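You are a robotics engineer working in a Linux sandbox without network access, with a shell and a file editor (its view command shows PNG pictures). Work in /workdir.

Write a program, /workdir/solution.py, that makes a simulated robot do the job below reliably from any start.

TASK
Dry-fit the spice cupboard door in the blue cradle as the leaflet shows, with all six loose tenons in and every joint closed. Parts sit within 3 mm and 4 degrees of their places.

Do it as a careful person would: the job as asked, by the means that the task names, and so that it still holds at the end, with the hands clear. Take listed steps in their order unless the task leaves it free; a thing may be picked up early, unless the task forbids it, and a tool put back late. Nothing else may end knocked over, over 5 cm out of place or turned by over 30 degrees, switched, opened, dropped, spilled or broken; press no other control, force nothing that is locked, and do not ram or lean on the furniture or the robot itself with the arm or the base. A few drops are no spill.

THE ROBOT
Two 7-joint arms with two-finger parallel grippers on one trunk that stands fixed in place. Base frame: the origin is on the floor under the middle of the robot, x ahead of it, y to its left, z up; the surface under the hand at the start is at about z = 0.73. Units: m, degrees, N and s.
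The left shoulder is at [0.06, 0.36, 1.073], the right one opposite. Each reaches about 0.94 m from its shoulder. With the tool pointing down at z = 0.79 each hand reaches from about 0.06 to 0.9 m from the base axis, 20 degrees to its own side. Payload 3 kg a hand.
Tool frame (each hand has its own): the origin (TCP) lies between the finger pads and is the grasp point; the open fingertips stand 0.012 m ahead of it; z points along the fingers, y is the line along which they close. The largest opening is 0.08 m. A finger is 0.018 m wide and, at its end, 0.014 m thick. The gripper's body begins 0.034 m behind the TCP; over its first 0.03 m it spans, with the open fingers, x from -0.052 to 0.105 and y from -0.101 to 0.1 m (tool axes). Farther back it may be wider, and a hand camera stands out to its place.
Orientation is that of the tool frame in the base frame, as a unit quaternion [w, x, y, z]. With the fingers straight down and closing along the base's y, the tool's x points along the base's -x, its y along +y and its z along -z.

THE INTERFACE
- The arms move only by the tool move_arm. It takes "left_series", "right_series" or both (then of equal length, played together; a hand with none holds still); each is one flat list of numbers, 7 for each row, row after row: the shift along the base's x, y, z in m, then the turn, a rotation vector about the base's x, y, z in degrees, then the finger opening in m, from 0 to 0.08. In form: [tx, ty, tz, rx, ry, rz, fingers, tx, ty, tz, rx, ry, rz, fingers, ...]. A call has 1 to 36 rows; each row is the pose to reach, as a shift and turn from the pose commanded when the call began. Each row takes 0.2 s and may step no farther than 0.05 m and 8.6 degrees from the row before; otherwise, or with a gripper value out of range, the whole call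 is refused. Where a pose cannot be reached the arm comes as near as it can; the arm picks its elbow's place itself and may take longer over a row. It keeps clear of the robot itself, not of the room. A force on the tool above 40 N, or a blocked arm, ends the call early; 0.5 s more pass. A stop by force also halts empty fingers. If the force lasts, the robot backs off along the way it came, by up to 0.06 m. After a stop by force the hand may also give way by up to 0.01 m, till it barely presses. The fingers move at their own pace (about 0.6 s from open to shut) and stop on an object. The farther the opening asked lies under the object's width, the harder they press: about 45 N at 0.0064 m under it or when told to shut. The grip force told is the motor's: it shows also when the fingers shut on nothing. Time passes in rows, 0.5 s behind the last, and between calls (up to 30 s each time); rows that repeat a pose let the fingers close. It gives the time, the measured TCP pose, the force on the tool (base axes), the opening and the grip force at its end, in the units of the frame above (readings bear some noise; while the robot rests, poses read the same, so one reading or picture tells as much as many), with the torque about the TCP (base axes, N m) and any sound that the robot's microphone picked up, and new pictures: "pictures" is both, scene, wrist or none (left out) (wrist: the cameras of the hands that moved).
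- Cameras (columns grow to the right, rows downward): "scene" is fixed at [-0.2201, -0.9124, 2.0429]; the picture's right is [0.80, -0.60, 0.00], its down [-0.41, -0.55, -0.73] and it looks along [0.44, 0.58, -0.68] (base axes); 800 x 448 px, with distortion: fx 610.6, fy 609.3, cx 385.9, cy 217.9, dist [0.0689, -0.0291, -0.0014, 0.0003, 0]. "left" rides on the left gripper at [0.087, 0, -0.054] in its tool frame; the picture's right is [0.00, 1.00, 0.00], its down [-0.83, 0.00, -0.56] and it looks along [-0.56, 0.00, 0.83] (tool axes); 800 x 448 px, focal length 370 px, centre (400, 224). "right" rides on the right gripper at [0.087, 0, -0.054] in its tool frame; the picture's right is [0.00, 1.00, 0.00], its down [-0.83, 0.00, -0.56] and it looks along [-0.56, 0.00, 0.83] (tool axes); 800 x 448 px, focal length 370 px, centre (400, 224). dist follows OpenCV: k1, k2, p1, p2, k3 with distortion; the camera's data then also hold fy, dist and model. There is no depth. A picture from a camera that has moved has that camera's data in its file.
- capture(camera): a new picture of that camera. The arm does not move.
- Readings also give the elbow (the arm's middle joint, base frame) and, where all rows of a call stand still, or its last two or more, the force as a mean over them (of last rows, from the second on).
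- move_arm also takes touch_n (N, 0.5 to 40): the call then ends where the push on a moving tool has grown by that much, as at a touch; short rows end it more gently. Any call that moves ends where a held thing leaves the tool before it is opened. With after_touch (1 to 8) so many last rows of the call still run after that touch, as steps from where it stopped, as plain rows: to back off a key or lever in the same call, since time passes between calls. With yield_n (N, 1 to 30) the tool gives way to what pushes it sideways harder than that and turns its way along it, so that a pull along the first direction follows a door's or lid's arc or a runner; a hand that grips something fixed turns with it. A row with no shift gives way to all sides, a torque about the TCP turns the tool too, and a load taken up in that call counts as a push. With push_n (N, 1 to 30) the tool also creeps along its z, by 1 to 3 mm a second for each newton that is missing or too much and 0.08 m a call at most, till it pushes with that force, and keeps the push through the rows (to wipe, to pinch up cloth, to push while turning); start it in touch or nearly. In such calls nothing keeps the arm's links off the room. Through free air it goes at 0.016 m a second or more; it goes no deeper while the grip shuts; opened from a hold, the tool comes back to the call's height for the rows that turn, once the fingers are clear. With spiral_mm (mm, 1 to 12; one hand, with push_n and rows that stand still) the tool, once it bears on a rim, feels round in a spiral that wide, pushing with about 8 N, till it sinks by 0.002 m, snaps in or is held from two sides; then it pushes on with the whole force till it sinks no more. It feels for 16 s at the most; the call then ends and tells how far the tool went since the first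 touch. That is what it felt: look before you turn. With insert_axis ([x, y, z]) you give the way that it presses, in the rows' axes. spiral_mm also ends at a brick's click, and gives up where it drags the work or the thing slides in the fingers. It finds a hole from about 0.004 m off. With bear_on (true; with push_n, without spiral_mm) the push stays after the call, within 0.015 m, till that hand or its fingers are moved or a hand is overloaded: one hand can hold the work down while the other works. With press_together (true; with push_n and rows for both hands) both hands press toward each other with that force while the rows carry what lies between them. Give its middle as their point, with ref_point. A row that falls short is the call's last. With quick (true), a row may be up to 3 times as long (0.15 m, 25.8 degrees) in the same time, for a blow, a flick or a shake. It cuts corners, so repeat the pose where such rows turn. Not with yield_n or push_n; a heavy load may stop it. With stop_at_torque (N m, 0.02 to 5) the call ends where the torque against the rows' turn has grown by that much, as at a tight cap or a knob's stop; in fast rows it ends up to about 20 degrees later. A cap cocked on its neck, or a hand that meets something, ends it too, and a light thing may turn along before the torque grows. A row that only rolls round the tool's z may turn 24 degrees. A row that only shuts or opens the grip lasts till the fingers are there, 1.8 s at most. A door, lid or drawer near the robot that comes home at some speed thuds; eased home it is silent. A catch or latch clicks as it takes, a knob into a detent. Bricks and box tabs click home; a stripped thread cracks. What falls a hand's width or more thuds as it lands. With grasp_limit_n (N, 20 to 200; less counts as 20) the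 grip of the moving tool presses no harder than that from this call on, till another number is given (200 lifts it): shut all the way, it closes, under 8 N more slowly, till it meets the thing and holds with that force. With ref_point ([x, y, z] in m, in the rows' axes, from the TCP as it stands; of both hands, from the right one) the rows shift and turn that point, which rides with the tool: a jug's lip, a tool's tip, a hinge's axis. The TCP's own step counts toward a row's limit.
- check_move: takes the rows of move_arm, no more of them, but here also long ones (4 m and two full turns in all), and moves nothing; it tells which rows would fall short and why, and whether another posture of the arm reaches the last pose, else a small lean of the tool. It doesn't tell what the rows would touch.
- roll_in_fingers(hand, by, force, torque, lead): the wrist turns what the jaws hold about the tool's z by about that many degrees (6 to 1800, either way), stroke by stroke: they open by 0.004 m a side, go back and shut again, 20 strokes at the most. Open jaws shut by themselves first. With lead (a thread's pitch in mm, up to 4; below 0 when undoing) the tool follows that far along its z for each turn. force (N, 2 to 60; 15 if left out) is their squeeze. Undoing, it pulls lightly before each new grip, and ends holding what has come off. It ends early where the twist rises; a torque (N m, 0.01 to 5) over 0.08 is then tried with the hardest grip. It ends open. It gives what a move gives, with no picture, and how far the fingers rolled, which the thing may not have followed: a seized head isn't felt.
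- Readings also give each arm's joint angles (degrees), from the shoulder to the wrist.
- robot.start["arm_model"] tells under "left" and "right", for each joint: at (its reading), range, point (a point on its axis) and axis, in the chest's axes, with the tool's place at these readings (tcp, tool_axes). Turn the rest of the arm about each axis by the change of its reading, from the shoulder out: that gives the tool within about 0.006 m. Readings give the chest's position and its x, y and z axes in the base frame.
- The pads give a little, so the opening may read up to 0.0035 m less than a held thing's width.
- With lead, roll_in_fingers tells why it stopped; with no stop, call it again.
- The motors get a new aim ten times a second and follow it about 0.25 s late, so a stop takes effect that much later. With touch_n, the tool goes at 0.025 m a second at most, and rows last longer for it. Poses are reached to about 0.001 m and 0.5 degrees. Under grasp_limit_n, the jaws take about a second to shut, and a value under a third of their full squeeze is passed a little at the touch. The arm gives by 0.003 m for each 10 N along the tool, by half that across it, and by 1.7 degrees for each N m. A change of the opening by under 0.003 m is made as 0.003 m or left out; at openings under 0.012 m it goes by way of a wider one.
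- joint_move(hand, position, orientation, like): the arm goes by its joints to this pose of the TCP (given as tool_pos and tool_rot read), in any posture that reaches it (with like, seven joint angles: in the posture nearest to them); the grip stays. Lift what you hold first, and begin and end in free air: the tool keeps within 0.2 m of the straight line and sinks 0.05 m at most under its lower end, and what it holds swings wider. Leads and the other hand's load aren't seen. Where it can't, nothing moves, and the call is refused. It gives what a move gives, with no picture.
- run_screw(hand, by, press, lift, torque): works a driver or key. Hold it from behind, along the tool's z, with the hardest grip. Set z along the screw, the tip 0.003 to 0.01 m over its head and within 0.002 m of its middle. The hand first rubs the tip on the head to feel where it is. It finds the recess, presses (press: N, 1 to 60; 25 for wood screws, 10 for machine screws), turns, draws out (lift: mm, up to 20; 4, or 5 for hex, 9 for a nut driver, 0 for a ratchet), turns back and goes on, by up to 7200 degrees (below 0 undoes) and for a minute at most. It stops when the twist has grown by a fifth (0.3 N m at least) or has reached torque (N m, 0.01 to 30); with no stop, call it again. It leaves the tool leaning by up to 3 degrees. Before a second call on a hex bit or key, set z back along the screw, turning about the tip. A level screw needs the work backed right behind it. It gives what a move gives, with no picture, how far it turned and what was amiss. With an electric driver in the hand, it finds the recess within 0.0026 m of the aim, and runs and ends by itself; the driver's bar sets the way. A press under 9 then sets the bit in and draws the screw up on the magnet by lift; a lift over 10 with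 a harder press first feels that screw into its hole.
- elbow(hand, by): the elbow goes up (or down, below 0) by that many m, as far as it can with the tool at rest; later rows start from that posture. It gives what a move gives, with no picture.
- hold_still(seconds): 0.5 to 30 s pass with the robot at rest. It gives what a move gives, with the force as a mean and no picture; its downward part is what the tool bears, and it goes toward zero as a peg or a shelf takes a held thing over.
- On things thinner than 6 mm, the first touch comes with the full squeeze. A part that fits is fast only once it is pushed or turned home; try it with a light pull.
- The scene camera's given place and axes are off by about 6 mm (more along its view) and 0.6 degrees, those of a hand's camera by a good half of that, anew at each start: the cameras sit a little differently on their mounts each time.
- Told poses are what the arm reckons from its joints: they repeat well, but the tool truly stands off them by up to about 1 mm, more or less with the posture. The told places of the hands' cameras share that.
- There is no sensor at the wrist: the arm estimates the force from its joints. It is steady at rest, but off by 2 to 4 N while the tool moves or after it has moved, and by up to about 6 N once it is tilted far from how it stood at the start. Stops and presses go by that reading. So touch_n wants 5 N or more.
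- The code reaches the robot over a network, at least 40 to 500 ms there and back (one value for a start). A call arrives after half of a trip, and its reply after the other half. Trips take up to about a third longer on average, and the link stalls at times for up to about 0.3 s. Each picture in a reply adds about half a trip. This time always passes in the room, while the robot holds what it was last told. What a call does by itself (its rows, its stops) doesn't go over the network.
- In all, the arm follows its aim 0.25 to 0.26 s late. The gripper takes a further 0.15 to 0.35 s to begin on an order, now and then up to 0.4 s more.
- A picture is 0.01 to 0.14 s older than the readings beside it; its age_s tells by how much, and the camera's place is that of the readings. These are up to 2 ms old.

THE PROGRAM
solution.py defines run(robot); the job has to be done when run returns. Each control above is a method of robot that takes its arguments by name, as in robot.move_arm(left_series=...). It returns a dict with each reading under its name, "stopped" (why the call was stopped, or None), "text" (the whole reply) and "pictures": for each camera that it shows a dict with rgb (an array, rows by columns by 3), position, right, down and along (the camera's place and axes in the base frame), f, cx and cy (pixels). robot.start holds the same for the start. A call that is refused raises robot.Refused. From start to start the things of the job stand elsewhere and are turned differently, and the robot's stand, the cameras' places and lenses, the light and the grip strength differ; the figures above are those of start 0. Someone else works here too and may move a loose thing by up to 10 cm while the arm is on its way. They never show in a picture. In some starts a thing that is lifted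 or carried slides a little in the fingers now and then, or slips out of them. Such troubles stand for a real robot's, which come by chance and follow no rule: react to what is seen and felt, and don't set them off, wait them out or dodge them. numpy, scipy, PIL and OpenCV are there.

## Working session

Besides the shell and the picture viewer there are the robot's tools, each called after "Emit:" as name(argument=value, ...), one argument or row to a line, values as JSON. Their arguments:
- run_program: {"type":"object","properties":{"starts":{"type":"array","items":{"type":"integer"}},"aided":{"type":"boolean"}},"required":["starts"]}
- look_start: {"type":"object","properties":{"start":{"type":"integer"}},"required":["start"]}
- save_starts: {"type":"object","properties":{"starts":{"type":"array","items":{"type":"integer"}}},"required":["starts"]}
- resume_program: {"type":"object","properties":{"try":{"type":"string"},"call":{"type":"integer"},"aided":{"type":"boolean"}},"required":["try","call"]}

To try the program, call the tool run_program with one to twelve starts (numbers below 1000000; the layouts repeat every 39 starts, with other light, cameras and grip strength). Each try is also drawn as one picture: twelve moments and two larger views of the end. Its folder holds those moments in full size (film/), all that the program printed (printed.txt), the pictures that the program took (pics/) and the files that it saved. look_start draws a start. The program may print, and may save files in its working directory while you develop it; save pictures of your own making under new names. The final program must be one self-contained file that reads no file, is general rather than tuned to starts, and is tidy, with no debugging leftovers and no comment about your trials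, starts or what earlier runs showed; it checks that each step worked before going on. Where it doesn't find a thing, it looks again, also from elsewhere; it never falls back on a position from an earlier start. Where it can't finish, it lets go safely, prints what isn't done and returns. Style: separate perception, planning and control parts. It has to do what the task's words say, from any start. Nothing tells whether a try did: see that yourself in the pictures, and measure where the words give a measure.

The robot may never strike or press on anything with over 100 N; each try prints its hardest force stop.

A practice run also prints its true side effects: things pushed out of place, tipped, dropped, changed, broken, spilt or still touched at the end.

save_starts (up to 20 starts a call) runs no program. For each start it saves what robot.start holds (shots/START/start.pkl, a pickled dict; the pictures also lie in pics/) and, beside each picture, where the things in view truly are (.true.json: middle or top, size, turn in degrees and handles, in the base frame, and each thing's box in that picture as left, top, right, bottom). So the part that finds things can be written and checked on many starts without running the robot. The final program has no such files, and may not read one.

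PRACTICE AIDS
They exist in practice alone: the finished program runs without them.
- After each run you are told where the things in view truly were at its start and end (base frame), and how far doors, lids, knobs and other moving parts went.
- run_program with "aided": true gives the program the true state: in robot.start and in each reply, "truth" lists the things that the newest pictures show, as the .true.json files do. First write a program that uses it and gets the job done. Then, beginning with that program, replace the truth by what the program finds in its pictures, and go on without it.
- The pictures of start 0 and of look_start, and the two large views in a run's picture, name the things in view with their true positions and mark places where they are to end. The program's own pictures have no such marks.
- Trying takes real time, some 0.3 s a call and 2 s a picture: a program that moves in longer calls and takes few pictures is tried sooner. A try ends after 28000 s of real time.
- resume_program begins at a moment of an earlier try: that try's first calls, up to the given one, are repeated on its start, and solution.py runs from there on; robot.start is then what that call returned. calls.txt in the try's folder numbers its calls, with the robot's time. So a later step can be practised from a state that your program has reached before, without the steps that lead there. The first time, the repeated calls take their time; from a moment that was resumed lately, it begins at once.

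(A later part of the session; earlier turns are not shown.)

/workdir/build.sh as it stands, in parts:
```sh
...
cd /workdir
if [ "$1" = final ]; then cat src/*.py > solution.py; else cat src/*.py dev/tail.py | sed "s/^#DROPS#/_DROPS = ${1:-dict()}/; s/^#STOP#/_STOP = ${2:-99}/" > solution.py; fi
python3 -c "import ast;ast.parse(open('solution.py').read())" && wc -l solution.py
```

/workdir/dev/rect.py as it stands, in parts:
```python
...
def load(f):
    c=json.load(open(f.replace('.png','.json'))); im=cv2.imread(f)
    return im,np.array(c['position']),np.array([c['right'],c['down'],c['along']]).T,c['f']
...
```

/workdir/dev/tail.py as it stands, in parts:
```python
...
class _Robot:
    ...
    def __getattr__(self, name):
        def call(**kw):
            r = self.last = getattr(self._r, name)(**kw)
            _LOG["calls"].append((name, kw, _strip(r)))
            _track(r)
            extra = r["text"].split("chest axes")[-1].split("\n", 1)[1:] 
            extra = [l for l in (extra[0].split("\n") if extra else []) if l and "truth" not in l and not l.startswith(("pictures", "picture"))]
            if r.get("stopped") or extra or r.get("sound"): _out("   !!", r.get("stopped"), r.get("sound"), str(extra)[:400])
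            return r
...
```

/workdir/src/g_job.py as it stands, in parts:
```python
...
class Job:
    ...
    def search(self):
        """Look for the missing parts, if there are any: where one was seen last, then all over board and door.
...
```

```bash
cd /workdir && for s in 263 265 268; do echo "== $s"; grep -n -E "MISHAP|NOTE|!!" runs/027_start$s/log.txt | cut -c1-230; done; echo; grep -B22 -A12 "passed its limit" runs/027_start263/log.txt | cut -c1-200 | head -60; for d in runs/027_*; do echo $d $(awk '/=== top stile/{f=1} f&&/push 8.0/{n++} /hanging/{h++} END{print n, h}' $d/log.txt) $(grep -c "push 26.0\|push 28.0\|push 140.0\|push 31.0" $d/log.txt); done
```

```text
== 263
93:121    !! stopped in row 5 (left hand): the force on the tool passed its limit at 40 N (the readings are from after the stop); the commanded pose is now the measured one None ['stops so far: 1, the hardest at 40 N', 'stopped in
94:121 MISHAP the left arm was stopped: stopped in row 5 (left hand): the force on the tool passed its limit at 40 N (the readings are from after the stop); the commanded pose is now the measured one
95:121 NOTE recover tenon  [('l', array([  -0., -143.,   90.]), 0.0)] clock 247.4
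96:122    !! None None ['stops so far: 1, the hardest at 40 N']
98:123    !! None None ['stops so far: 1, the hardest at 40 N']
99:124    !! None None ['stops so far: 1, the hardest at 40 N']
100:125    !! None None ['stops so far: 1, the hardest at 40 N']
101:126    !! None None ['stops so far: 1, the hardest at 40 N']
102:127    !! None None ['stops so far: 1, the hardest at 40 N']
103:128    !! None None ['stops so far: 1, the hardest at 40 N']
104:129    !! None None ['stops so far: 1, the hardest at 40 N']
105:130    !! None None ['stops so far: 1, the hardest at 40 N']
106:131    !! None None ['stops so far: 1, the hardest at 40 N']
107:132    !! None None ['stops so far: 1, the hardest at 40 N']
108:133    !! None None ['stops so far: 1, the hardest at 40 N']
109:134    !! None None ['stops so far: 1, the hardest at 40 N']
110:135    !! None None ['stops so far: 1, the hardest at 40 N']
112:136    !! None None ['stops so far: 1, the hardest at 40 N']
114:137    !! None None ['stops so far: 1, the hardest at 40 N']
115:138    !! None None ['stops so far: 1, the hardest at 40 N']
118:139    !! None None ['stops so far: 1, the hardest at 40 N']
119:140    !! None None ['stops so far: 1, the hardest at 40 N']
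121:141    !! None None ['stops so far: 1, the hardest at 40 N']
122:141 NOTE hand over tenon to lower right tenon at [-150.  -111.1  170. ] axes [ 0.   0.7 -0.7] [ 0.  -0.7 -0.7]
123:142    !! None None ['stops so far: 1, the hardest at 40 N']
124:143    !! None None ['stops so far: 1, the hardest at 40 N']
125:144    !! None None ['stops so far: 1, the hardest at 40 N']
126:145    !! None None ['stops so far: 1, the hardest at 40 N']
127:146    !! None None ['stops so far: 1, the hardest at 40 N']
128:147    !! None None ['stops so far: 1, the hardest at 40 N']
130:148    !! None None ['stops so far: 1, the hardest at 40 N']
131:149    !! None None ['stops so far: 1, the hardest at 40 N']
133:150    !! None None ['stops so far: 1, the hardest at 40 N']
134:151    !! None None ['stops so far: 1, the hardest at 40 N']
136:152    !! None None ['stops so far: 1, the hardest at 40 N']
138:153    !! None None ['stops so far: 1, the hardest at 40 N']
139:154    !! None None ['stops so far: 1, the hardest at 40 N']
140:155    !! None None ['stops so far: 1, the hardest at 40 N']
142:156    !! None None ['stops so far: 1, the hardest at 40 N']
143:157    !! None None ['stops so far: 1, the hardest at 40 N']
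144:158    !! None None ['stops so far: 1, the hardest at 40 N']
147:159    !! None None ['stops so far: 1, the hardest at 40 N']
148:160    !! None None ['stops so far: 1, the hardest at 40 N']
151:161    !! None None ['stops so far: 1, the hardest at 40 N']
153:162    !! None None ['stops so far: 1, the hardest at 40 N']
155:163    !! None None ['stops so far: 1, the hardest at 40 N']
157:164    !! None None ['stops so far: 1, the hardest at 40 N']
159:165    !! None None ['stops so far: 1, the hardest at 40 N']
160:166    !! None None ['stops so far: 1, the hardest at 40 N']
162:167    !! None None ['stops so far: 1, the hardest at 40 N']
164:168    !! None None ['stops so far: 1, the hardest at 40 N']
166:169    !! None None ['stops so far: 1, the hardest at 40 N']
168:170    !! None None ['stops so far: 1, the hardest at 40 N']
170:171    !! None None ['stops so far: 1, the hardest at 40 N']
172:172    !! None None ['stops so far: 1, the hardest at 40 N']
174:173    !! None None ['stops so far: 1, the hardest at 40 N']
176:174    !! None None ['stops so far: 1, the hardest at 40 N']
178:175    !! None None ['stops so far: 1, the hardest at 40 N']
179:176    !! None None ['stops so far: 1, the hardest at 40 N']
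183:177    !! None None ['stops so far: 1, the hardest at 40 N']
184:178    !! None None ['stops so far: 1, the hardest at 40 N']
187:179    !! None None ['stops so far: 1, the hardest at 40 N']
188:180    !! None None ['stops so far: 1, the hardest at 40 N']
191:181    !! None None ['stops so far: 1, the hardest at 40 N']
192:182    !! None None ['stops so far: 1, the hardest at 40 N']
194:183    !! None None ['stops so far: 1, the hardest at 40 N']
195:184    !! None None ['stops so far: 1, the hardest at 40 N']
196:185    !! None None ['stops so far: 1, the hardest at 40 N']
199:186    !! None None ['stops so far: 1, the hardest at 40 N']
200:187    !! None None ['stops so far: 1, the hardest at 40 N']
203:188    !! None None ['stops so far: 1, the hardest at 40 N']
205:189    !! None None ['stops so far: 1, the hardest at 40 N']
207:190    !! None None ['stops so far: 1, the hardest at 40 N']
209:191    !! None None ['stops so far: 1, the hardest at 40 N']
211:192    !! None None ['stops so far: 1, the hardest at 40 N']
213:193    !! None None ['stops so far: 1, the hardest at 40 N']
215:194    !! None None ['stops so far: 1, the hardest at 40 N']
216:195    !! None None ['stops so far: 1, the hardest at 40 N']
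218:196    !! None None ['stops so far: 1, the hardest at 40 N']
220:197    !! None None ['stops so far: 1, the hardest at 40 N']
222:198    !! None None ['stops so far: 1, the hardest at 40 N']
224:199    !! None None ['stops so far: 1, the hardest at 40 N']
226:200    !! None None ['stops so far: 1, the hardest at 40 N']
228:201    !! None None ['stops so far: 1, the hardest at 40 N']
230:202    !! None None ['stops so far: 1, the hardest at 40 N']
231:203    !! None None ['stops so far: 1, the hardest at 40 N']
235:204    !! None None ['stops so far: 1, the hardest at 40 N']
236:205    !! None None ['stops so far: 1, the hardest at 40 N']
237:206    !! None None ['stops so far: 1, the hardest at 40 N']
240:207    !! None None ['stops so far: 1, the hardest at 40 N']
241:208    !! None None ['stops so far: 1, the hardest at 40 N']
244:209    !! None None ['stops so far: 1, the hardest at 40 N']
245:210    !! None None ['stops so far: 1, the hardest at 40 N']
247:211    !! None None ['stops so far: 1, the hardest at 40 N']
248:212    !! None None ['stops so far: 1, the hardest at 40 N']
249:213    !! None None ['stops so far: 1, the hardest at 40 N']
250:214    !! None None ['stops so far: 1, the hardest at 40 N']
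254:215    !! None None ['stops so far: 1, the hardest at 40 N']
255:216    !! None None ['stops so far: 1, the hardest at 40 N']
258:217    !! None None ['stops so far: 1, the hardest at 40 N']
260:218    !! None None ['stops so far: 1, the hardest at 40 N']
262:219    !! None None ['stops so far: 1, the hardest at 40 N']
264:220    !! None None ['stops so far: 1, the hardest at 40 N']
266:221    !! None None ['stops so far: 1, the hardest at 40 N']
267:222    !! None None ['stops so far: 1, the hardest at 40 N']
269:223    !! None None ['stops so far: 1, the hardest at 40 N']
271:224    !! None None ['stops so far: 1, the hardest at 40 N']
273:225    !! None None ['stops so far: 1, the hardest at 40 N']
275:226    !! None None ['stops so far: 1, the hardest at 40 N']
277:227    !! None None ['stops so far: 1, the hardest at 40 N']
279:228    !! None None ['stops so far: 1, the hardest at 40 N']
281:229    !! None None ['stops so far: 1, the hardest at 40 N']
283:230    !! None None ['stops so far: 1, the hardest at 40 N']
284:231    !! None None ['stops so far: 1, the hardest at 40 N']
288:232    !! None None ['stops so far: 1, the hardest at 40 N']
289:233    !! None None ['stops so far: 1, the hardest at 40 N']
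292:234    !! None None ['stops so far: 1, the hardest at 40 N']
293:235    !! None None ['stops so far: 1, the hardest at 40 N']
296:236    !! None None ['stops so far: 1, the hardest at 40 N']
297:237    !! None None ['stops so far: 1, the hardest at 40 N']
299:238    !! None None ['stops so far: 1, the hardest at 40 N']
300:239    !! None None ['stops so far: 1, the hardest at 40 N']
301:240    !! None None ['stops so far: 1, the hardest at 40 N']
305:241    !! None None ['stops so far: 1, the hardest at 40 N']
306:242    !! None None ['stops so far: 1, the hardest at 40 N']
310:243    !! None None ['stops so far: 1, the hardest at 40 N']
312:244    !! None None ['stops so far: 1, the hardest at 40 N']
314:245    !! None None ['stops so far: 1, the hardest at 40 N']
316:246    !! None None ['stops so far: 1, the hardest at 40 N']
318:247    !! None None ['stops so far: 1, the hardest at 40 N']
320:248    !! None None ['stops so far: 1, the hardest at 40 N']
321:249    !! None None ['stops so far: 1, the hardest at 40 N']
323:250    !! None None ['stops so far: 1, the hardest at 40 N']
325:251    !! None None ['stops so far: 1, the hardest at 40 N']
327:252    !! None None ['stops so far: 1, the hardest at 40 N']
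329:253    !! None None ['stops so far: 1, the hardest at 40 N']
331:254    !! None None ['stops so far: 1, the hardest at 40 N']
333:255    !! None None ['stops so far: 1, the hardest at 40 N']
335:256    !! None None ['stops so far: 1, the hardest at 40 N']
336:257    !! None None ['stops so far: 1, the hardest at 40 N']
340:258    !! None None ['stops so far: 1, the hardest at 40 N']
342:259    !! None None ['stops so far: 1, the hardest at 40 N']
343:260    !! None None ['stops so far: 1, the hardest at 40 N']
346:261    !! None None ['stops so far: 1, the hardest at 40 N']
347:262    !! None None ['stops so far: 1, the hardest at 40 N']
349:263    !! None None ['stops so far: 1, the hardest at 40 N']
350:264    !! None None ['stops so far: 1, the hardest at 40 N']
351:265    !! None None ['stops so far: 1, the hardest at 40 N']
354:266    !! None None ['stops so far: 1, the hardest at 40 N']
355:267    !! None None ['stops so far: 1, the hardest at 40 N']
358:268    !! None None ['stops so far: 1, the hardest at 40 N']
359:269    !! None None ['stops so far: 1, the hardest at 40 N']
362:270    !! None None ['stops so far: 1, the hardest at 40 N']
365:271    !! None None ['stops so far: 1, the hardest at 40 N']
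367:272    !! None None ['stops so far: 1, the hardest at 40 N']
368:273    !! None None ['stops so far: 1, the hardest at 40 N']
370:274    !! None None ['stops so far: 1, the hardest at 40 N']
372:275    !! None None ['stops so far: 1, the hardest at 40 N']
374:276    !! None None ['stops so far: 1, the hardest at 40 N']
375:277    !! None None ['stops so far: 1, the hardest at 40 N']
378:278    !! None None ['stops so far: 1, the hardest at 40 N']
380:279    !! None None ['stops so far: 1, the hardest at 40 N']
381:280    !! None None ['stops so far: 1, the hardest at 40 N']
384:281    !! None None ['stops so far: 1, the hardest at 40 N']
385:282    !! None None ['stops so far: 1, the hardest at 40 N']
387:283    !! None None ['stops so far: 1, the hardest at 40 N']
388:284    !! None None ['stops so far: 1, the hardest at 40 N']
389:285    !! None None ['stops so far: 1, the hardest at 40 N']
391:286    !! None None ['stops so far: 1, the hardest at 40 N']
392:287    !! None None ['stops so far: 1, the hardest at 40 N']
395:288    !! None None ['stops so far: 1, the hardest at 40 N']
396:289    !! None None ['stops so far: 1, the hardest at 40 N']
398:290    !! None None ['stops so far: 1, the hardest at 40 N']
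401:291    !! None None ['stops so far: 1, the hardest at 40 N']
403:292    !! None None ['stops so far: 1, the hardest at 40 N']
404:293    !! None None ['stops so far: 1, the hardest at 40 N']
406:294    !! None None ['stops so far: 1, the hardest at 40 N']
408:295    !! None None ['stops so far: 1, the hardest at 40 N']
410:296    !! None None ['stops so far: 1, the hardest at 40 N']
411:297    !! None None ['stops so far: 1, the hardest at 40 N']
413:298    !! None None ['stops so far: 1, the hardest at 40 N']
415:299    !! None None ['stops so far: 1, the hardest at 40 N']
417:300    !! None None ['stops so far: 1, the hardest at 40 N']
419:301    !! None None ['stops so far: 1, the hardest at 40 N']
420:302    !! None None ['stops so far: 1, the hardest at 40 N']
423:303    !! None None ['stops so far: 1, the hardest at 40 N']
424:304    !! None None ['stops so far: 1, the hardest at 40 N']
426:305    !! None None ['stops so far: 1, the hardest at 40 N']
427:306    !! None None ['stops so far: 1, the hardest at 40 N']
430:307    !! None None ['stops so far: 1, the hardest at 40 N']
431:308    !! None None ['stops so far: 1, the hardest at 40 N']
433:309    !! None None ['stops so far: 1, the hardest at 40 N']
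434:310    !! None None ['stops so far: 1, the hardest at 40 N']
435:311    !! None None ['stops so far: 1, the hardest at 40 N']
438:312    !! None None ['stops so far: 1, the hardest at 40 N']
439:313    !! None None ['stops so far: 1, the hardest at 40 N']
442:314    !! None None ['stops so far: 1, the hardest at 40 N']
443:315    !! None None ['stops so far: 1, the hardest at 40 N']
446:316    !! None None ['stops so far: 1, the hardest at 40 N']
450:317    !! None None ['stops so far: 1, the hardest at 40 N']
452:318    !! None None ['stops so far: 1, the hardest at 40 N']
453:319    !! None None ['stops so far: 1, the hardest at 40 N']
455:320    !! None None ['stops so far: 1, the hardest at 40 N']
457:321    !! None None ['stops so far: 1, the hardest at 40 N']
459:322    !! None None ['stops so far: 1, the hardest at 40 N']
460:323    !! None None ['stops so far: 1, the hardest at 40 N']
462:324    !! None None ['stops so far: 1, the hardest at 40 N']
464:325    !! None None ['stops so far: 1, the hardest at 40 N']
466:326    !! None None ['stops so far: 1, the hardest at 40 N']
468:327    !! None None ['stops so far: 1, the hardest at 40 N']
469:328    !! None None ['stops so far: 1, the hardest at 40 N']
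472:329    !! None None ['stops so far: 1, the hardest at 40 N']
474:330    !! None None ['stops so far: 1, the hardest at 40 N']
475:331    !! None None ['stops so far: 1, the hardest at 40 N']
480:332    !! None None ['stops so far: 1, the hardest at 40 N']
481:333    !! None None ['stops so far: 1, the hardest at 40 N']
483:334    !! None None ['stops so far: 1, the hardest at 40 N']
484:335    !! None None ['stops so far: 1, the hardest at 40 N']
485:336    !! None None ['stops so far: 1, the hardest at 40 N']
486:337    !! None None ['stops so far: 1, the hardest at 40 N']
489:338    !! None None ['stops so far: 1, the hardest at 40 N']
490:339    !! None None ['stops so far: 1, the hardest at 40 N']
493:340    !! None None ['stops so far: 1, the hardest at 40 N']
495:341    !! None None ['stops so far: 1, the hardest at 40 N']
497:342    !! None None ['stops so far: 1, the hardest at 40 N']
499:343    !! None None ['stops so far: 1, the hardest at 40 N']
501:344    !! None None ['stops so far: 1, the hardest at 40 N']
502:345    !! None None ['stops so far: 1, the hardest at 40 N']
504:346    !! None None ['stops so far: 1, the hardest at 40 N']
506:347    !! None None ['stops so far: 1, the hardest at 40 N']
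508:348    !! None None ['stops so far: 1, the hardest at 40 N']
510:349    !! None None ['stops so far: 1, the hardest at 40 N']
512:350    !! None None ['stops so far: 1, the hardest at 40 N']
514:351    !! None None ['stops so far: 1, the hardest at 40 N']
516:352    !! None None ['stops so far: 1, the hardest at 40 N']
518:353    !! None None ['stops so far: 1, the hardest at 40 N']
519:354    !! None None ['stops so far: 1, the hardest at 40 N']
524:355    !! None None ['stops so far: 1, the hardest at 40 N']
525:356    !! None None ['stops so far: 1, the hardest at 40 N']
529:357    !! None None ['stops so far: 1, the hardest at 40 N']
530:358    !! None None ['stops so far: 1, the hardest at 40 N']
532:359    !! None None ['stops so far: 1, the hardest at 40 N']
533:360    !! None None ['stops so far: 1, the hardest at 40 N']
534:361    !! None None ['stops so far: 1, the hardest at 40 N']
538:362    !! None None ['stops so far: 1, the hardest at 40 N']
539:363    !! None None ['stops so far: 1, the hardest at 40 N']
543:364    !! None None ['stops so far: 1, the hardest at 40 N']
545:365    !! None None ['stops so far: 1, the hardest at 40 N']
547:366    !! None None ['stops so far: 1, the hardest at 40 N']
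549:367    !! None None ['stops so far: 1, the hardest at 40 N']
551:368    !! None None ['stops so far: 1, the hardest at 40 N']
552:369    !! None None ['stops so far: 1, the hardest at 40 N']
554:370    !! None None ['stops so far: 1, the hardest at 40 N']
556:371    !! None None ['stops so far: 1, the hardest at 40 N']
558:372    !! None None ['stops so far: 1, the hardest at 40 N']
560:373    !! None None ['stops so far: 1, the hardest at 40 N']
562:374    !! None None ['stops so far: 1, the hardest at 40 N']
564:375    !! None None ['stops so far: 1, the hardest at 40 N']
566:376    !! None None ['stops so far: 1, the hardest at 40 N']
568:377    !! None None ['stops so far: 1, the hardest at 40 N']
570:378    !! None None ['stops so far: 1, the hardest at 40 N']
572:379    !! None None ['stops so far: 1, the hardest at 40 N']
573:380    !! None None ['stops so far: 1, the hardest at 40 N']
578:381    !! None None ['stops so far: 1, the hardest at 40 N']
580:382    !! None None ['stops so far: 1, the hardest at 40 N']
581:383    !! None None ['stops so far: 1, the hardest at 40 N']
584:384    !! None None ['stops so far: 1, the hardest at 40 N']
585:385    !! None None ['stops so far: 1, the hardest at 40 N']
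587:386    !! None None ['stops so far: 1, the hardest at 40 N']
588:387    !! None None ['stops so far: 1, the hardest at 40 N']
589:388    !! None None ['stops so far: 1, the hardest at 40 N']
593:389    !! None None ['stops so far: 1, the hardest at 40 N']
594:390    !! None None ['stops so far: 1, the hardest at 40 N']
598:391    !! None None ['stops so far: 1, the hardest at 40 N']
600:392    !! None None ['stops so far: 1, the hardest at 40 N']
602:393    !! None None ['stops so far: 1, the hardest at 40 N']
604:394    !! None None ['stops so far: 1, the hardest at 40 N']
606:395    !! None None ['stops so far: 1, the hardest at 40 N']
607:396    !! None None ['stops so far: 1, the hardest at 40 N']
609:397    !! None None ['stops so far: 1, the hardest at 40 N']
611:398    !! None None ['stops so far: 1, the hardest at 40 N']
613:399    !! None None ['stops so far: 1, the hardest at 40 N']
615:400    !! None None ['stops so far: 1, the hardest at 40 N']
617:401    !! None None ['stops so far: 1, the hardest at 40 N']
619:402    !! None None ['stops so far: 1, the hardest at 40 N']
621:403    !! None None ['stops so far: 1, the hardest at 40 N']
623:404    !! None None ['stops so far: 1, the hardest at 40 N']
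624:405    !! None None ['stops so far: 1, the hardest at 40 N']
628:406    !! None None ['stops so far: 1, the hardest at 40 N']
630:407    !! None None ['stops so far: 1, the hardest at 40 N']
631:408    !! None None ['stops so far: 1, the hardest at 40 N']
634:409    !! None None ['stops so far: 1, the hardest at 40 N']
635:410    !! None None ['stops so far: 1, the hardest at 40 N']
638:411    !! None None ['stops so far: 1, the hardest at 40 N']
639:412    !! None None ['stops so far: 1, the hardest at 40 N']
641:413    !! None None ['stops so far: 1, the hardest at 40 N']
642:414    !! None None ['stops so far: 1, the hardest at 40 N']
643:415    !! None None ['stops so far: 1, the hardest at 40 N']
646:416    !! None None ['stops so far: 1, the hardest at 40 N']
647:417    !! None None ['stops so far: 1, the hardest at 40 N']
651:418    !! None None ['stops so far: 1, the hardest at 40 N']
652:419    !! None None ['stops so far: 1, the hardest at 40 N']
655:420    !! None None ['stops so far: 1, the hardest at 40 N']
658:421    !! None None ['stops so far: 1, the hardest at 40 N']
660:422    !! None None ['stops so far: 1, the hardest at 40 N']
662:423    !! None None ['stops so far: 1, the hardest at 40 N']
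664:424    !! None None ['stops so far: 1, the hardest at 40 N']
666:425    !! None None ['stops so far: 1, the hardest at 40 N']
667:426    !! None None ['stops so far: 1, the hardest at 40 N']
669:427    !! None None ['stops so far: 1, the hardest at 40 N']
671:428    !! None None ['stops so far: 1, the hardest at 40 N']
673:429    !! None None ['stops so far: 1, the hardest at 40 N']
675:430    !! None None ['stops so far: 1, the hardest at 40 N']
677:431    !! None None ['stops so far: 1, the hardest at 40 N']
679:432    !! None None ['stops so far: 1, the hardest at 40 N']
681:433    !! None None ['stops so far: 1, the hardest at 40 N']
683:434    !! None None ['stops so far: 1, the hardest at 40 N']
684:435    !! None None ['stops so far: 1, the hardest at 40 N']
687:436    !! None None ['stops so far: 1, the hardest at 40 N']
688:437    !! None None ['stops so far: 1, the hardest at 40 N']
689:438    !! None None ['stops so far: 1, the hardest at 40 N']
692:439    !! None None ['stops so far: 1, the hardest at 40 N']
693:440    !! None None ['stops so far: 1, the hardest at 40 N']
695:441    !! None None ['stops so far: 1, the hardest at 40 N']
697:442    !! None None ['stops so far: 1, the hardest at 40 N']
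699:443    !! None None ['stops so far: 1, the hardest at 40 N']
701:444    !! None None ['stops so far: 1, the hardest at 40 N']
703:445    !! None None ['stops so far: 1, the hardest at 40 N']
705:446    !! None None ['stops so far: 1, the hardest at 40 N']
707:447    !! None None ['stops so far: 1, the hardest at 40 N']
709:448    !! None None ['stops so far: 1, the hardest at 40 N']
710:449    !! None None ['stops so far: 1, the hardest at 40 N']
711:450    !! None None ['stops so far: 1, the hardest at 40 N']
714:451    !! None None ['stops so far: 1, the hardest at 40 N']
715:452    !! None None ['stops so far: 1, the hardest at 40 N']
717:453    !! None None ['stops so far: 1, the hardest at 40 N']
719:454    !! None None ['stops so far: 1, the hardest at 40 N']
721:455    !! None None ['stops so far: 1, the hardest at 40 N']
723:456    !! None None ['stops so far: 1, the hardest at 40 N']
725:457    !! None None ['stops so far: 1, the hardest at 40 N']
727:458    !! None None ['stops so far: 1, the hardest at 40 N']
729:459    !! None None ['stops so far: 1, the hardest at 40 N']
731:460    !! None None ['stops so far: 1, the hardest at 40 N']
732:461    !! None None ['stops so far: 1, the hardest at 40 N']
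733:462    !! None None ['stops so far: 1, the hardest at 40 N']
737:463    !! None None ['stops so far: 1, the hardest at 40 N']
738:464    !! None None ['stops so far: 1, the hardest at 40 N']
740:465    !! None None ['stops so far: 1, the hardest at 40 N']
742:466    !! None None ['stops so far: 1, the hardest at 40 N']
744:467    !! None None ['stops so far: 1, the hardest at 40 N']
746:468    !! None None ['stops so far: 1, the hardest at 40 N']
748:469    !! None None ['stops so far: 1, the hardest at 40 N']
750:470    !! None None ['stops so far: 1, the hardest at 40 N']
752:471    !! None None ['stops so far: 1, the hardest at 40 N']
754:472    !! None None ['stops so far: 1, the hardest at 40 N']
756:473    !! None None ['stops so far: 1, the hardest at 40 N']
757:474    !! None None ['stops so far: 1, the hardest at 40 N']
758:475    !! None None ['stops so far: 1, the hardest at 40 N']
759:476    !! None None ['stops so far: 1, the hardest at 40 N']
760:477    !! None None ['stops so far: 1, the hardest at 40 N']
== 265
95:121    !! stopped in row 10 (left hand): the held thing left the tool; the commanded pose is now the measured one None ['heard: thud', 'stopped in row 10 (left hand): the held thing left the tool; the commanded pose is now the 
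96:121 MISHAP the left arm was stopped: stopped in row 10 (left hand): the held thing left the tool; the commanded pose is now the measured one
97:121 NOTE recover tenon held [('l', array([ -98., -250.,  149.]), 0.0)] clock 261.7
109:145 NOTE hand over tenon to lower right tenon at [-150.  -111.7  240. ] axes [ 0.   1.  -0.1] [ 0.  -1.  -0.1]
115:164 MISHAP the left hand doesn't get to its place
116:164 NOTE recover tenon held [('l', array([ -87., -110.,  251.]), 7.1)] clock 374.9
== 268
284:331 MISHAP the right hand doesn't get to its place
285:331 NOTE recover tenon held [('r', array([-12., -26., 259.]), 7.1)] clock 686.5

 97 PRESSED lower middle tenon proud -0.8
 99 look l tcp[  0.4  -0.8 126.6] arm[-0.   0.8 -0.1] kit 690/0.79
        tenon 10/1.00 at[ 0.5 -0.7 56. ] moved[ 0.  -0.  -0.   0.4  0.1  0.3] err[ 0.5 -0.7 -0. ] yaw+0 tilt1
        bottom stile 402/1.00 at[ 0.5 -0.1 34.7] moved[ 0.6 -0.   0.   0.   0.   0. ] err[ 0.5 -0.1  0.7] yaw+0 tilt0
 99 === tenon at [-180.1 -339.2   24. ] -> lower right tenon [   0. -141.   56.] by left tool [-89.9  -9.9   0.1] grasp [ 0.   0.  17.1] open 30/8/8 cost 1.0  clock 213.6 real 464
101 look l tcp[-179.5 -338.9   86.5] arm[-0.   0.4 -0.6] kit 506/0.88
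        tenon 27/0.85 at[-180.2 -339.4   24. ] moved[-0.2  0.1  0.  -0.1 -0.  -0.1] err[-0.2 -0.4  0. ] yaw+0 tilt0
103    grip 0 gap 7.4 force 26.6
106 look l tcp[   1.4 -141.2  119.2] arm[ 0.   0.3 -0.1] kit 1074/0.79
        HELD tenon 81/0.96 at[   1.3 -140.8  101.9] moved[ 0.3  0.1  0.3  0.1 -0.  -0.1] err[ 0.3 -0.8 -0.1] yaw+0 tilt0
108 look l tcp[   0.1 -141.7   98.9] arm[-0.1  0.5 -0. ] kit 1083/0.78
        HELD tenon 51/0.98 at[   0.1 -141.4   81.3] moved[ 0.2  0.1 -0.   0.1  1.8 -0.1] err[ 0.1 -0.4 -0.7] yaw+0 tilt0
109    push 14.5 -> 18.4 off [ 0.2 -0.4] F[-2.0, 0.0, 9.1] at [   0.6 -142. ]
110    push 2.0 -> 12.9 off [ 0.1 -5.7] F[-2.0, -8.2, 18.1] at [   0.6 -142. ]
111    push 11.9 -> 13.1 off [-0.9 -4.3] F[1.1, -8.4, 2.2] at [   0.6 -142. ]
112    grip 20 gap 20.3 force 0.0
114    grip 0 gap 0.0 force 18.0
115    push -3.0 -> 14.4 off [ 2.8 -0.6] F[-0.8, -0.7, 28.6] at [   0.5 -149.2]
116    push -4.4 -> 14.6 off [ 0.8 -0.9] F[3.8, -4.8, 27.8] at [  -1.2 -148.8]
117    push -6.0 -> 14.6 off [ 0.7 -1.2] F[3.0, -4.9, 30.4] at [  -0.6 -148.5]
118    push 14.1 -> 14.9 off [0.5 0.3] F[0.5, 0.4, 3.5] at [   0.5 -149.2]
119 PRESSED lower right tenon proud 14.6
121    !! stopped in row 5 (left hand): the force on the tool passed its limit at 40 N (the readings are from after the stop); the commanded pose is now the measured one None ['stops so far: 1, the ha
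121 MISHAP the left arm was stopped: stopped in row 5 (left hand): the force on the tool passed its limit at 40 N (the readings are from after the stop); the commanded pose is now the measured one
121 NOTE recover tenon  [('l', array([  -0., -143.,   90.]), 0.0)] clock 247.4
122    !! None None ['stops so far: 1, the hardest at 40 N']
122    grip 12 gap 12.2 force 0.1
123    !! None None ['stops so far: 1, the hardest at 40 N']
124    !! None None ['stops so far: 1, the hardest at 40 N']
125    !! None None ['stops so far: 1, the hardest at 40 N']
126    !! None None ['stops so far: 1, the hardest at 40 N']
127    !! None None ['stops so far: 1, the hardest at 40 N']
128    !! None None ['stops so far: 1, the hardest at 40 N']
129    !! None None ['stops so far: 1, the hardest at 40 N']
130    !! None None ['stops so far: 1, the hardest at 40 N']
131    !! None None ['stops so far: 1, the hardest at 40 N']
runs/027_start233 1 0
runs/027_start235 1 1 0
runs/027_start238 1 1 1
runs/027_start239 1 0
runs/027_start240 1 1
runs/027_start241 1 1 0
runs/027_start251 1 0
runs/027_start252 1 0
runs/027_start257 1 1
runs/027_start263 1 0
runs/027_start265 1 0
runs/027_start268 1 0
```

```bash
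cd /workdir && python3 - <<'E'
import re
s=open('dev/tail.py').read()
s=s.replace('not l.startswith(("pictures", "picture"))','not l.startswith(("pictures", "picture", "stops so far"))')
open('dev/tail.py','w').write(s)
import glob,numpy as np
rows=[]
for f in sorted(glob.glob('runs/0[12][0-9]_*/log.txt')):
    if int(f[5:8])<17: continue
    L=[l for l in open(f) if '!!' not in l]
    for i,l in enumerate(L):
        m=re.search(r'push 14.5 -> *([-\d.]+) off \[([^\]]*)\]',l)
        if m and i+1<len(L):
            m2=re.search(r'push 2.0 -> *([-\d.]+) off \[([^\]]*)\] F\[([^\]]*)\]',L[i+1])
            if m2:
                pr=[float(re.search(r'proud ([-\d.]+)',k).group(1)) for k in L[i+2:i+22] if 'PRESSED' in k][:1]
                o=[float(x) for x in m2.group(2).split()]
                rows.append((float(m.group(1)),float(m2.group(1)),np.hypot(*o),float(m2.group(3).split(',')[2]),pr[0] if pr else np.nan,f[5:17]))
A=np.array([r[:5] for r in rows]); print(len(A))
for k in range(5): print(k,np.nanpercentile(A[:,k],[0,5,50,90,97,99,100]).round(1))
for r in rows:
    if r[0]>16.8 or r[1]>9 or r[2]>2.5 or not r[4]<1.5: print(np.round(r[:5],1),r[5])
E
sed -n 105,125p runs/027_start265/log.txt | cut -c1-220; sed -n 272,290p runs/027_start268/log.txt | cut -c1-220
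```

```text
260
0 [13.5 14.1 14.9 17.6 17.8 18.3 18.5]
1 [ 1.9  5.3  6.3 11.6 12.1 12.3 12.9]
2 [0.1 0.3 0.8 1.5 1.8 2.  5.7]
3 [-0.6  5.6  9.  16.6 18.  18.9 20.2]
4 [-1.3 -0.9 -0.4  0.3  0.6  0.6 14.6]
[14.5  2.1  0.1 -0.6  nan] 017_start121
[15.   2.6  0.2 -0.1  nan] 017_start121
[17.1  9.4  0.9 15.3  0.6] 017_start121
[18.2 11.2  1.2 13.1 -0.1] 017_start121
[14.4  1.9  0.2  0.5  nan] 017_start123
[14.9  2.5  0.4  1.   nan] 017_start123
[14.9  2.4  0.8  0.3  nan] 017_start124
[16.8  9.2  1.  12.3 -0.6] 018_start157
[17.5 12.3  1.1 16.9  0. ] 018_start157
[17.7 12.   1.4 16.   0.2] 018_start157
[17.6 11.6  1.  15.7  0.4] 018_start160
[17.6 11.9  1.7 16.9  0.5] 018_start160
[17.5 11.6  1.2 13.6 -0.4] 018_start160
[17.  10.6  0.4 13.1 -0.4] 018_start161
[17.5 11.9  0.5 14.6  0.1] 018_start161
[17.6 11.8  1.6 17.1  0.4] 018_start161
[17.6 11.4  1.1 15.3 -0.5] 018_start163
[17.8 12.3  1.3 16.1  0.3] 018_start163
[18.  12.4  1.4 17.2  0.3] 018_start163
[17.5 12.1  1.  19.4  0.2] 018_start173
[17.  11.4  1.2 16.4 -0.7] 018_start173
[17.   8.7  0.9 12.1 -0.2] 018_start179
[17.4 12.1  1.5 16.3 -0.1] 018_start179
[17.5  9.8  1.3 11.4  0.3] 018_start179
[17.  10.9  1.6 16.3  0. ] 018_start185
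[16.9  9.1  1.4 13.3 -0.3] 018_start185
[17.1  8.9  0.9  9.   0.3] 018_start185
[17.  10.3  1.  15.6 -0.4] 018_start187
[17.  11.   1.  15.5 -0.3] 018_start187
[17.7 11.5  1.6 15.7 -0. ] 018_start187
[16.6 11.4  1.2 12.1 -0.5] 018_start190
[16.9  8.5  0.5  9.5  0.2] 018_start190
[17.8 10.7  1.2 11.4  0.1] 018_start190
[16.8 10.   1.1 12.1  0.2] 018_start194
[17.4 11.7  1.9 15.1  0.2] 018_start194
[17.7 11.7  1.2 17.2  0.1] 018_start194
[17.6 11.3  1.3 20.2  0.3] 019_start173
[17.   8.1  0.2 12.8  0.6] 019_start173
[16.2 11.2  0.7 14.2 -0.2] 019_start173
[18.3 12.7  1.2 16.2 -0. ] 019_start190
[17.5 11.2  2.  17.6  0.2] 019_start195
[18.3 12.2  1.3 17.1  0.7] 019_start195
[17.  11.1  1.3 15.6 -0.2] 019_start195
[16.6  9.5  1.  13.9 -0.7] 019_start198
[17.   9.4  1.7 15.2 -0. ] 019_start201
[17.1 10.4  1.3 15.   0.7] 019_start201
[16.7 11.2  1.1 14.7 -0.5] 019_start201
[17.5 11.6  0.8 15.2 -0.4] 019_start203
[17.6 11.6  1.3 18.1  0.2] 019_start203
[17.2 11.6  1.4 17.1 -0.4] 019_start203
[17.3 11.5  2.  17.4 -0. ] 019_start204
[17.1  9.1  0.9  9.9  0.4] 019_start204
[16.3  9.4  1.3  9.5 -0.4] 019_start204
[17.4 11.2  1.5 16.9 -0.1] 019_start205
[17.4  8.8  1.  12.4  0.2] 019_start205
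[18.1 11.7  1.9 16.9  0.4] 019_start205
[17.2  9.9  1.1  9.8  0. ] 019_start206
[17.8 11.6  1.2 14.5  0.6] 019_start206
[17.7 12.1  1.6 15.   0.5] 019_start206
[17.2 10.5  0.9 15.8 -0.2] 019_start207
[17.4 11.8  1.2 15.5 -0. ] 019_start207
[17.4 10.4  1.8 14.9 -0. ] 019_start207
[17.2  9.3  1.5 16.7 -0.3] 019_start208
[17.2  9.7  1.3 15.1  0.1] 019_start208
[17.   9.7  1.6 15.1  0.3] 024_start226
[17.6 11.6  1.5 18.5  0.4] 024_start226
[17.7 11.8  1.4 14.5  0.3] 024_start226
[17.4 11.9  1.  18.5 -0.3] 027_start233
[14.4  9.4  1.8 10.7  0.4] 027_start233
[18.1 12.3  1.5 16.9  0.4] 027_start233
[17.4 11.6  1.2 17.2 -0.4] 027_start235
[17.7 11.2  0.6 13.  -0. ] 027_start235
[16.9  9.5  1.7 12.   0.2] 027_start235
[17.4 11.6  1.2 18.5  0.2] 027_start238
[17.8 11.9  1.4 15.1  0.2] 027_start238
[18.5  5.6  0.6  3.6 -0.5] 027_start239
[17.1 11.1  1.7 14.3 -0.5] 027_start239
[17.1 10.7  0.9 10.9  0.3] 027_start239
[17.4  9.9  1.5 13.  -0.1] 027_start239
[17.2 10.5  1.5 16.4 -0.5] 027_start240
[17.6 10.8  0.6 13.9  0.6] 027_start240
[17.7 12.   1.8 16.6  0.4] 027_start240
[17.3 10.2  0.7 14.9 -0.3] 027_start241
[17.4 11.4  1.5 12.3  0.4] 027_start241
[17.7 11.4  0.9 15.   0. ] 027_start241
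[17.7 11.7  2.  17.5  0.3] 027_start251
[17.  11.2  1.7 15.2 -0.6] 027_start251
[17.5 11.6  1.5 16.2 -0.3] 027_start252
[17.  10.5  0.6 13.9  0.2] 027_start252
[17.6 10.1  0.9 14.4  0.2] 027_start252
[17.5 11.4  1.5 19.7  0.4] 027_start257
[17.7 12.3  1.4 18.   0.3] 027_start257
[18.4 12.9  5.7 18.1 14.6] 027_start263
[17.   9.4  1.1 13.9  0.3] 027_start263
[17.8 11.9  1.2 17.4 -0.1] 027_start263
[17.  10.   1.3 11.7 -0.2] 027_start263
[17.3 10.3  1.1 16.2 -0. ] 027_start265
[16.9  9.7  0.9 14.9  0.4] 027_start265
[17.5 10.3  1.3 13.2  0.2] 027_start265
[17.3 11.3  1.1 11.3 -0.4] 027_start268
[17.6 11.6  0.9 15.8  0.1] 027_start268
[17.  10.5  1.  11.   0.6] 027_start268
        tenon 32/0.66 at[-124.8 -339.2   24.1] moved[ 0.  -0.1  0.   0.2 -0.   0.1] err[ 0.2 -0.2  0.1] yaw+0 tilt0
        tenon 56/0.79 at[-142.  -297.3   39.3] moved[-0.1 -0.6  0.3  0.4 -0.2  0.2] err[-1.  -0.3  0.3] yaw+1 tilt0
142    catch tenon 56/0.77 moved [-0.  -0.3  0.4  0.2 -0.1  0.2]  err[-1.2 -0.3  0.7] yaw+1 tilt0
144    grip 0 gap 21.4 force 30.8
145 NOTE hand over tenon to lower right tenon at [-150.  -111.7  240. ] axes [ 0.   1.  -0.1] [ 0.  -1.  -0.1]
152    catch tenon 45/0.98 moved [-0.7  1.5 -3.2 -0.2 -1.2 -0.7]  err[-0.6  2.   0.4] yaw-3 tilt85
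154    catch tenon 51/0.98 moved [-0.  -0.3  0.   0.   0.   0.2]  err[-0.9  2.   0.3] yaw-3 tilt85
156    grip 0 gap 7.1 force 30.8
157    grip 34 gap 34.3 force 0.1
161 untwist right [-144.   68.  137.  148.  -40.   93.  -31.] -> [-26. -45.  -0. 151.  -0.  74. -71.] [-0.1 -0.2  0. ]
164 MISHAP the left hand doesn't get to its place
164 NOTE recover tenon held [('l', array([ -87., -110.,  251.]), 7.1)] clock 374.9
165    grip 0 gap 7.1 force 31.0
168 look l tcp[-180.7 -244.5   81.6] arm[ 0.  -0.3 -1.1] kit 645/0.82
        HELD tenon 83/0.89 at[-180.7 -245.3   64.4] moved[0.6 0.  0.4 0.2 0.2 0.1] err[0.3 0.7 1.4] yaw+0 tilt179
170 look l tcp[-180.2 -244.9   61. ] arm[ 0.3 -0.4 -0.8] kit 609/0.85
        HELD tenon 78/0.87 at[-180.2 -245.4   43.7] moved[0.5 0.  0.5 0.2 0.2 0.2] err[-0.2  0.6  0.7] yaw-0 tilt179
171    push 8.5 -> 13.5 off [0.1 0.3] F[-2.9, 2.5, 11.3] at [-179.9 -244.3]
172    push 22.0 -> 22.5 off [0.4 1. ] F[-0.2, -0.9, 0.9] at [-179.9 -244.3]
173 look l tcp[-180.  -244.    63.4] arm[-0.  -0.4 -0.6] kit 611/0.85
        HELD tenon 79/0.91 at[-180.2 -244.7   46.1] moved[ 0.   0.1 -0.  -0.2 -0.1  0.1] err[-0.2  0.3  1.1] yaw-0 tilt179
319    push -21.6 -> -0.4 off [-1.1  2. ] F[-0.9, 0.4, 30.5] at [  0.7 132.1]
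320    push -0.9 -> 0.3 off [-0.6  0.2] F[0.7, 0.9, 3.2] at [ -0.5 133.7]
321 PRESSED upper left tenon proud -0.4
323 look l tcp[ -0.4 140.8 253.6] arm[ 0.  -0.1 -0.3] kit 788/0.88
        tenon 17/0.71 at[ -0.7 140.3 181.1] moved[-0.1  0.1  0.1 -0.6 -0.1 -0.1] err[-0.7 -0.7  0.1] yaw-0 tilt1
        end rail 129/0.94 at[ -0.4 140.4 120. ] moved[-0.1  0.   0.   0.  -0.  -0.3] err[-0.4 -0.6  1. ] yaw-0 tilt0
324 === tenon at [-125.1 -292.2   24. ] -> upper middle tenon [  0.   0. 181.] by right tool [ 90.7 -10.2  -0. ] grasp [ 0.   0.  17.1] open 30/8/8 cost 2.3  clock 669.6 real 1160
326 look r tcp[-124.6 -292.2   85.6] arm[-0.  -0.8  0.5] kit 1178/0.86
        tenon 25/0.84 at[-125.2 -292.    24. ] moved[ 0.2  0.1  0.  -0.1  0.  -0.2] err[-0.2  0.   0. ] yaw+1 tilt0
        tenon 35/0.97 at[-125.2 -339.5   24.1] moved[-0.   0.  -0.  -0.  -0.  -0.1] err[-0.2 -0.5  0.1] yaw+1 tilt0
326    catch tenon 43/0.91 moved [ 0.2 -0.   0.   0.1  0.  -0.1]  err[-0.2  0.2  0.1] yaw+0 tilt0
328    grip 0 gap 7.1 force 33.5
331 MISHAP the right hand doesn't get to its place
331 NOTE recover tenon held [('r', array([-12., -26., 259.]), 7.1)] clock 686.5
332    grip 0 gap 7.1 force 33.5
334 look r tcp[-179.2 -244.2   80.9] arm[ 0.1 -0.6  0.5] kit 761/0.82
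        HELD tenon 75/0.99 at[-179.2 -243.5   63.6] moved[ 1.  -0.1  0.3  0.1 -0.3 -0. ] err[-0.2  0.5  0.6] yaw-0 tilt1
336 look r tcp[-180.3 -245.1   61.4] arm[ 0.1 -0.7  0.4] kit 740/0.90
        HELD tenon 65/0.97 at[-180.2 -245.1   44.2] moved[ 0.4 -0.1  0.4  0.1 -0.1 -0. ] err[-0.2 -0.1  0.2] yaw-0 tilt0
```

```bash
cd /workdir && python3 - <<'E'
import pickle,numpy as np
np.set_printoptions(precision=3,suppress=True,linewidth=200)
for run,h,rng in (('027_start268','right',range(323,334)),('027_start265','left',range(150,167))):
    L=pickle.load(open(f'runs/{run}/log.pkl','rb'))
    for i in rng:
        n,kw,r=L['calls'][i]
        k=[x for x in kw if 'series' in x]
        print(i+1,n,k and (k[0][0],len(kw[k[0]])//7,np.round(kw[k[0]][-7:],3)),r[h+'_tool_pos'],np.round(r[h+'_joint angles']),[l[:150] for l in r['text'].split('\n') if 'short' in l or 'reach' in l or 'near' in l])
    print(L['start']['arm_model'][h]['range'])
E
grep "===" runs/027_start268/log.txt | cut -c1-170 | sed -n 11,16p
```

```text
324 move_arm ('l', 18, array([-0.445,  0.399,  0.128,  9.632,  3.97 , 44.922,  0.04 ])) [0.3404, -0.4998, 1.1198] [ 23. -59. -37. 149. -31.  85. -40.] []
325 move_arm ('r', 13, array([ 0.321,  0.168, -0.295,  9.712, -3.87 , 45.636,  0.03 ])) [0.6607, -0.3319, 0.8253] [ 129.  -48. -127.  113.  -42.   43.  -66.] []
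326 move_arm ('r', 1, array([0.  , 0.  , 0.  , 0.  , 0.  , 0.  , 0.03])) [0.6606, -0.332, 0.8253] [ 129.  -48. -127.  113.  -42.   43.  -66.] []
327 move_arm ('r', 7, array([-0.001,  0.   , -0.044, -0.047, -0.172, -0.335,  0.03 ])) [0.6608, -0.3312, 0.7814] [ 133.  -52. -132.  112.  -45.   39.  -64.] []
328 move_arm ('r', 1, array([0., 0., 0., 0., 0., 0., 0.])) [0.6607, -0.3313, 0.7814] [ 133.  -52. -132.  112.  -45.   39.  -64.] []
329 move_arm ('r', 5, array([ 0.   ,  0.   ,  0.035,  0.008,  0.126, -0.383,  0.   ])) [0.66, -0.3313, 0.8166] [ 130.  -49. -128.  113.  -42.   42.  -65.] []
330 move_arm ('r', 23, array([ 0.125,  0.293,  0.167, -0.118, -0.024, -0.015,  0.   ])) [0.7735, -0.0657, 0.9986] [164. -77. -91.  60. -71.  88. -46.] ['right hand out of reach, approached as far as the arm can: row 19 (row 19: joint 1 at its end (1 is at the shoulder); short by 0.019 m and 0.0 degrees']
331 move_arm ('r', 3, array([ 0.012,  0.027, -0.015, -0.118, -0.039,  0.146,  0.   ])) [0.7735, -0.0655, 0.9985] [164. -77. -91.  60. -71.  88. -46.] ['right hand out of reach, approached as far as the arm can: row 1 (row 1: joint 1 at its end (1 is at the shoulder); short by 0.008 m and 0.0 degrees)']
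332 move_arm ('r', 1, array([0., 0., 0., 0., 0., 0., 0.])) [0.7734, -0.0655, 0.9986] [164. -77. -91.  60. -71.  88. -46.] []
333 move_arm ('r', 15, array([-0.168, -0.219, -0.178, -0.118, -0.039,  0.146,  0.   ])) [0.6061, -0.2836, 0.8204] [ 111.  -82. -101.  121.  -82.   68.  -41.] []
334 move_arm ('r', 1, array([0., 0., 0., 0., 0., 0., 0.])) [0.6061, -0.284, 0.8206] [ 111.  -82. -101.  121.  -82.   68.  -41.] []
[[-164.0, 164.0], [-99.0, 99.0], [-164.0, 164.0], [6.0, 174.0], [-164.0, 164.0], [-33.0, 179.0], [-209.0, 119.0]]
151 move_arm ('l', 5, array([ 0.002, -0.06 , -0.005,  0.01 , -0.038,  0.023,  0.022])) [0.5842, 0.0747, 0.9823] [ 31.  22. -22. 125. 102.  86.  12.] []
152 move_arm ('l', 1, array([0.   , 0.   , 0.   , 0.   , 0.   , 0.   , 0.022])) [0.5843, 0.0751, 0.9821] [ 31.  22. -22. 125. 102.  86.  12.] []
153 move_arm ('l', 4, array([ 0.002, -0.027, -0.002, -1.166,  0.675, -0.295,  0.022])) [0.5864, 0.0491, 0.9797] [ 32.  24. -20. 123. 105.  85.  13.] []
154 move_arm ('l', 1, array([0.   , 0.   , 0.   , 0.   , 0.   , 0.   , 0.022])) [0.5864, 0.0489, 0.9794] [ 32.  24. -20. 123. 105.  85.  13.] []
155 move_arm ('l', 8, array([ 0.001, -0.03 , -0.002, -0.05 , -0.167, -0.035,  0.022])) [0.587, 0.0184, 0.9782] [ 35.  25. -20. 121. 108.  84.  13.] []
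156 move_arm ('l', 1, array([0., 0., 0., 0., 0., 0., 0.])) [0.5869, 0.018, 0.9783] [ 35.  25. -20. 121. 108.  84.  13.] []
157 move_arm ('r', 1, array([0.   , 0.   , 0.   , 0.   , 0.   , 0.   , 0.034])) [0.5869, 0.018, 0.9783] [ 35.  25. -20. 121. 108.  84.  13.] []
158 move_arm ('r', 7, array([-0.004, -0.1  ,  0.008,  0.004,  0.064, -0.269,  0.034])) [0.5871, 0.018, 0.9781] [ 35.  25. -20. 121. 108.  84.  13.] []
159 move_arm ('r', 24, array([ -0.208,  -0.331,   0.121, -73.55 ,  -7.456,  16.86 ,   0.034])) [0.5871, 0.0182, 0.9781] [ 35.  25. -20. 121. 108.  84.  13.] []
160 move_arm ('r', 4, array([ -0.033,  -0.052,   0.011, -10.741,  -5.413,   5.85 ,   0.034])) [0.5871, 0.018, 0.978] [ 35.  25. -20. 121. 108.  84.  13.] []
161 joint_move [] [0.5869, 0.0182, 0.9782] [ 35.  25. -20. 121. 108.  84.  13.] []
162 move_arm ('l', 24, array([  0.08 ,  -0.027,   0.015,  18.964, -51.055, -82.429,   0.   ])) [0.6489, -0.002, 0.9935] [ 22.  71. -16.  24.  59. 122.  10.] ['left hand out of reach, approached as far as the arm can: row 21 (row 21: the arm is stretched; short by 0.007 m and 6.0 degrees)']
163 move_arm ('l', 24, array([  0.068,  -0.023,  -0.135, -17.454, -49.616, -47.615,   0.   ])) [0.6489, -0.0017, 0.9932] [ 22.  71. -16.  25.  59. 122.   9.] ['left hand out of reach, approached as far as the arm can: row 1 (row 1: the arm is stretched; short by 0.004 m and 4.0 degrees)']
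164 move_arm ('l', 24, array([  0.086,  -0.03 ,  -0.135, -14.95 , -64.082, -60.982,   0.   ])) [0.6485, 0.0001, 0.9905] [ 23.  70. -16.  26.  57. 122.   7.] ['left hand out of reach, approached as far as the arm can: row 2 (row 2: the arm is stretched; short by 0.006 m and 3.0 degrees)']
165 move_arm ('l', 1, array([0., 0., 0., 0., 0., 0., 0.])) [0.6485, 0.0001, 0.9906] [ 23.  70. -16.  26.  57. 122.   7.] []
166 move_arm ('l', 24, array([ -0.094,  -0.135,  -0.147, -14.901, -63.36 , -59.86 ,   0.   ])) [0.5542, -0.1346, 0.8429] [ 22.  43.  25.  97. -16.  37. -38.] []
167 move_arm ('l', 2, array([-0.   , -0.   , -0.022,  0.   ,  0.   ,  0.   ,  0.   ])) [0.5544, -0.1345, 0.8202] [ 22.  46.  24.  97. -16.  35. -38.] []
[[-164.0, 164.0], [-99.0, 99.0], [-164.0, 164.0], [6.0, 174.0], [-164.0, 164.0], [-33.0, 179.0], [-209.0, 119.0]]
280 === tenon at [-125.1 -245.    24.1] -> a free spot [-200.  -60.   20.] by right tool [90.5 -0.2 -0.4] grasp [ 0.   0.  15.7] open 30/8/8 cost 0.0  clock 587.3 real 10
295 === tenon at [-200.1  -59.6   20. ] -> upper left tenon [  0. 141. 181.] by left tool [-90.5 -10.   -0. ] grasp [ 0.   0.  17.1] open 30/8/8 cost 1.1  clock 617.7 rea
324 === tenon at [-125.1 -292.2   24. ] -> upper middle tenon [  0.   0. 181.] by right tool [ 90.7 -10.2  -0. ] grasp [ 0.   0.  17.1] open 30/8/8 cost 2.3  clock 669.6 
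360 === tenon at [-125.2 -339.4   24.1] -> upper middle tenon [  0.   0. 181.] by right tool [ 91.  -10.    0.1] grasp [ 0.   0.  17.1] open 30/8/8 cost 3.1  clock 760.8 
385 === tenon at [-179.7 -245.2   24. ] -> upper right tenon [   0. -141.  181.] by right tool [89.5  0.   0. ] grasp [ 0.   0.  15.7] open 30/8/8 cost 0.0  clock 803.1 r
412 === top stile at [-120.3   -0.2   26.9] -> top stile [  0.    0.  204.5] by right tool [ 90.  -10.    0.1] grasp [0.  0.  9.9] open 42/20/20 cost 2.4  clock 847.2 rea
```

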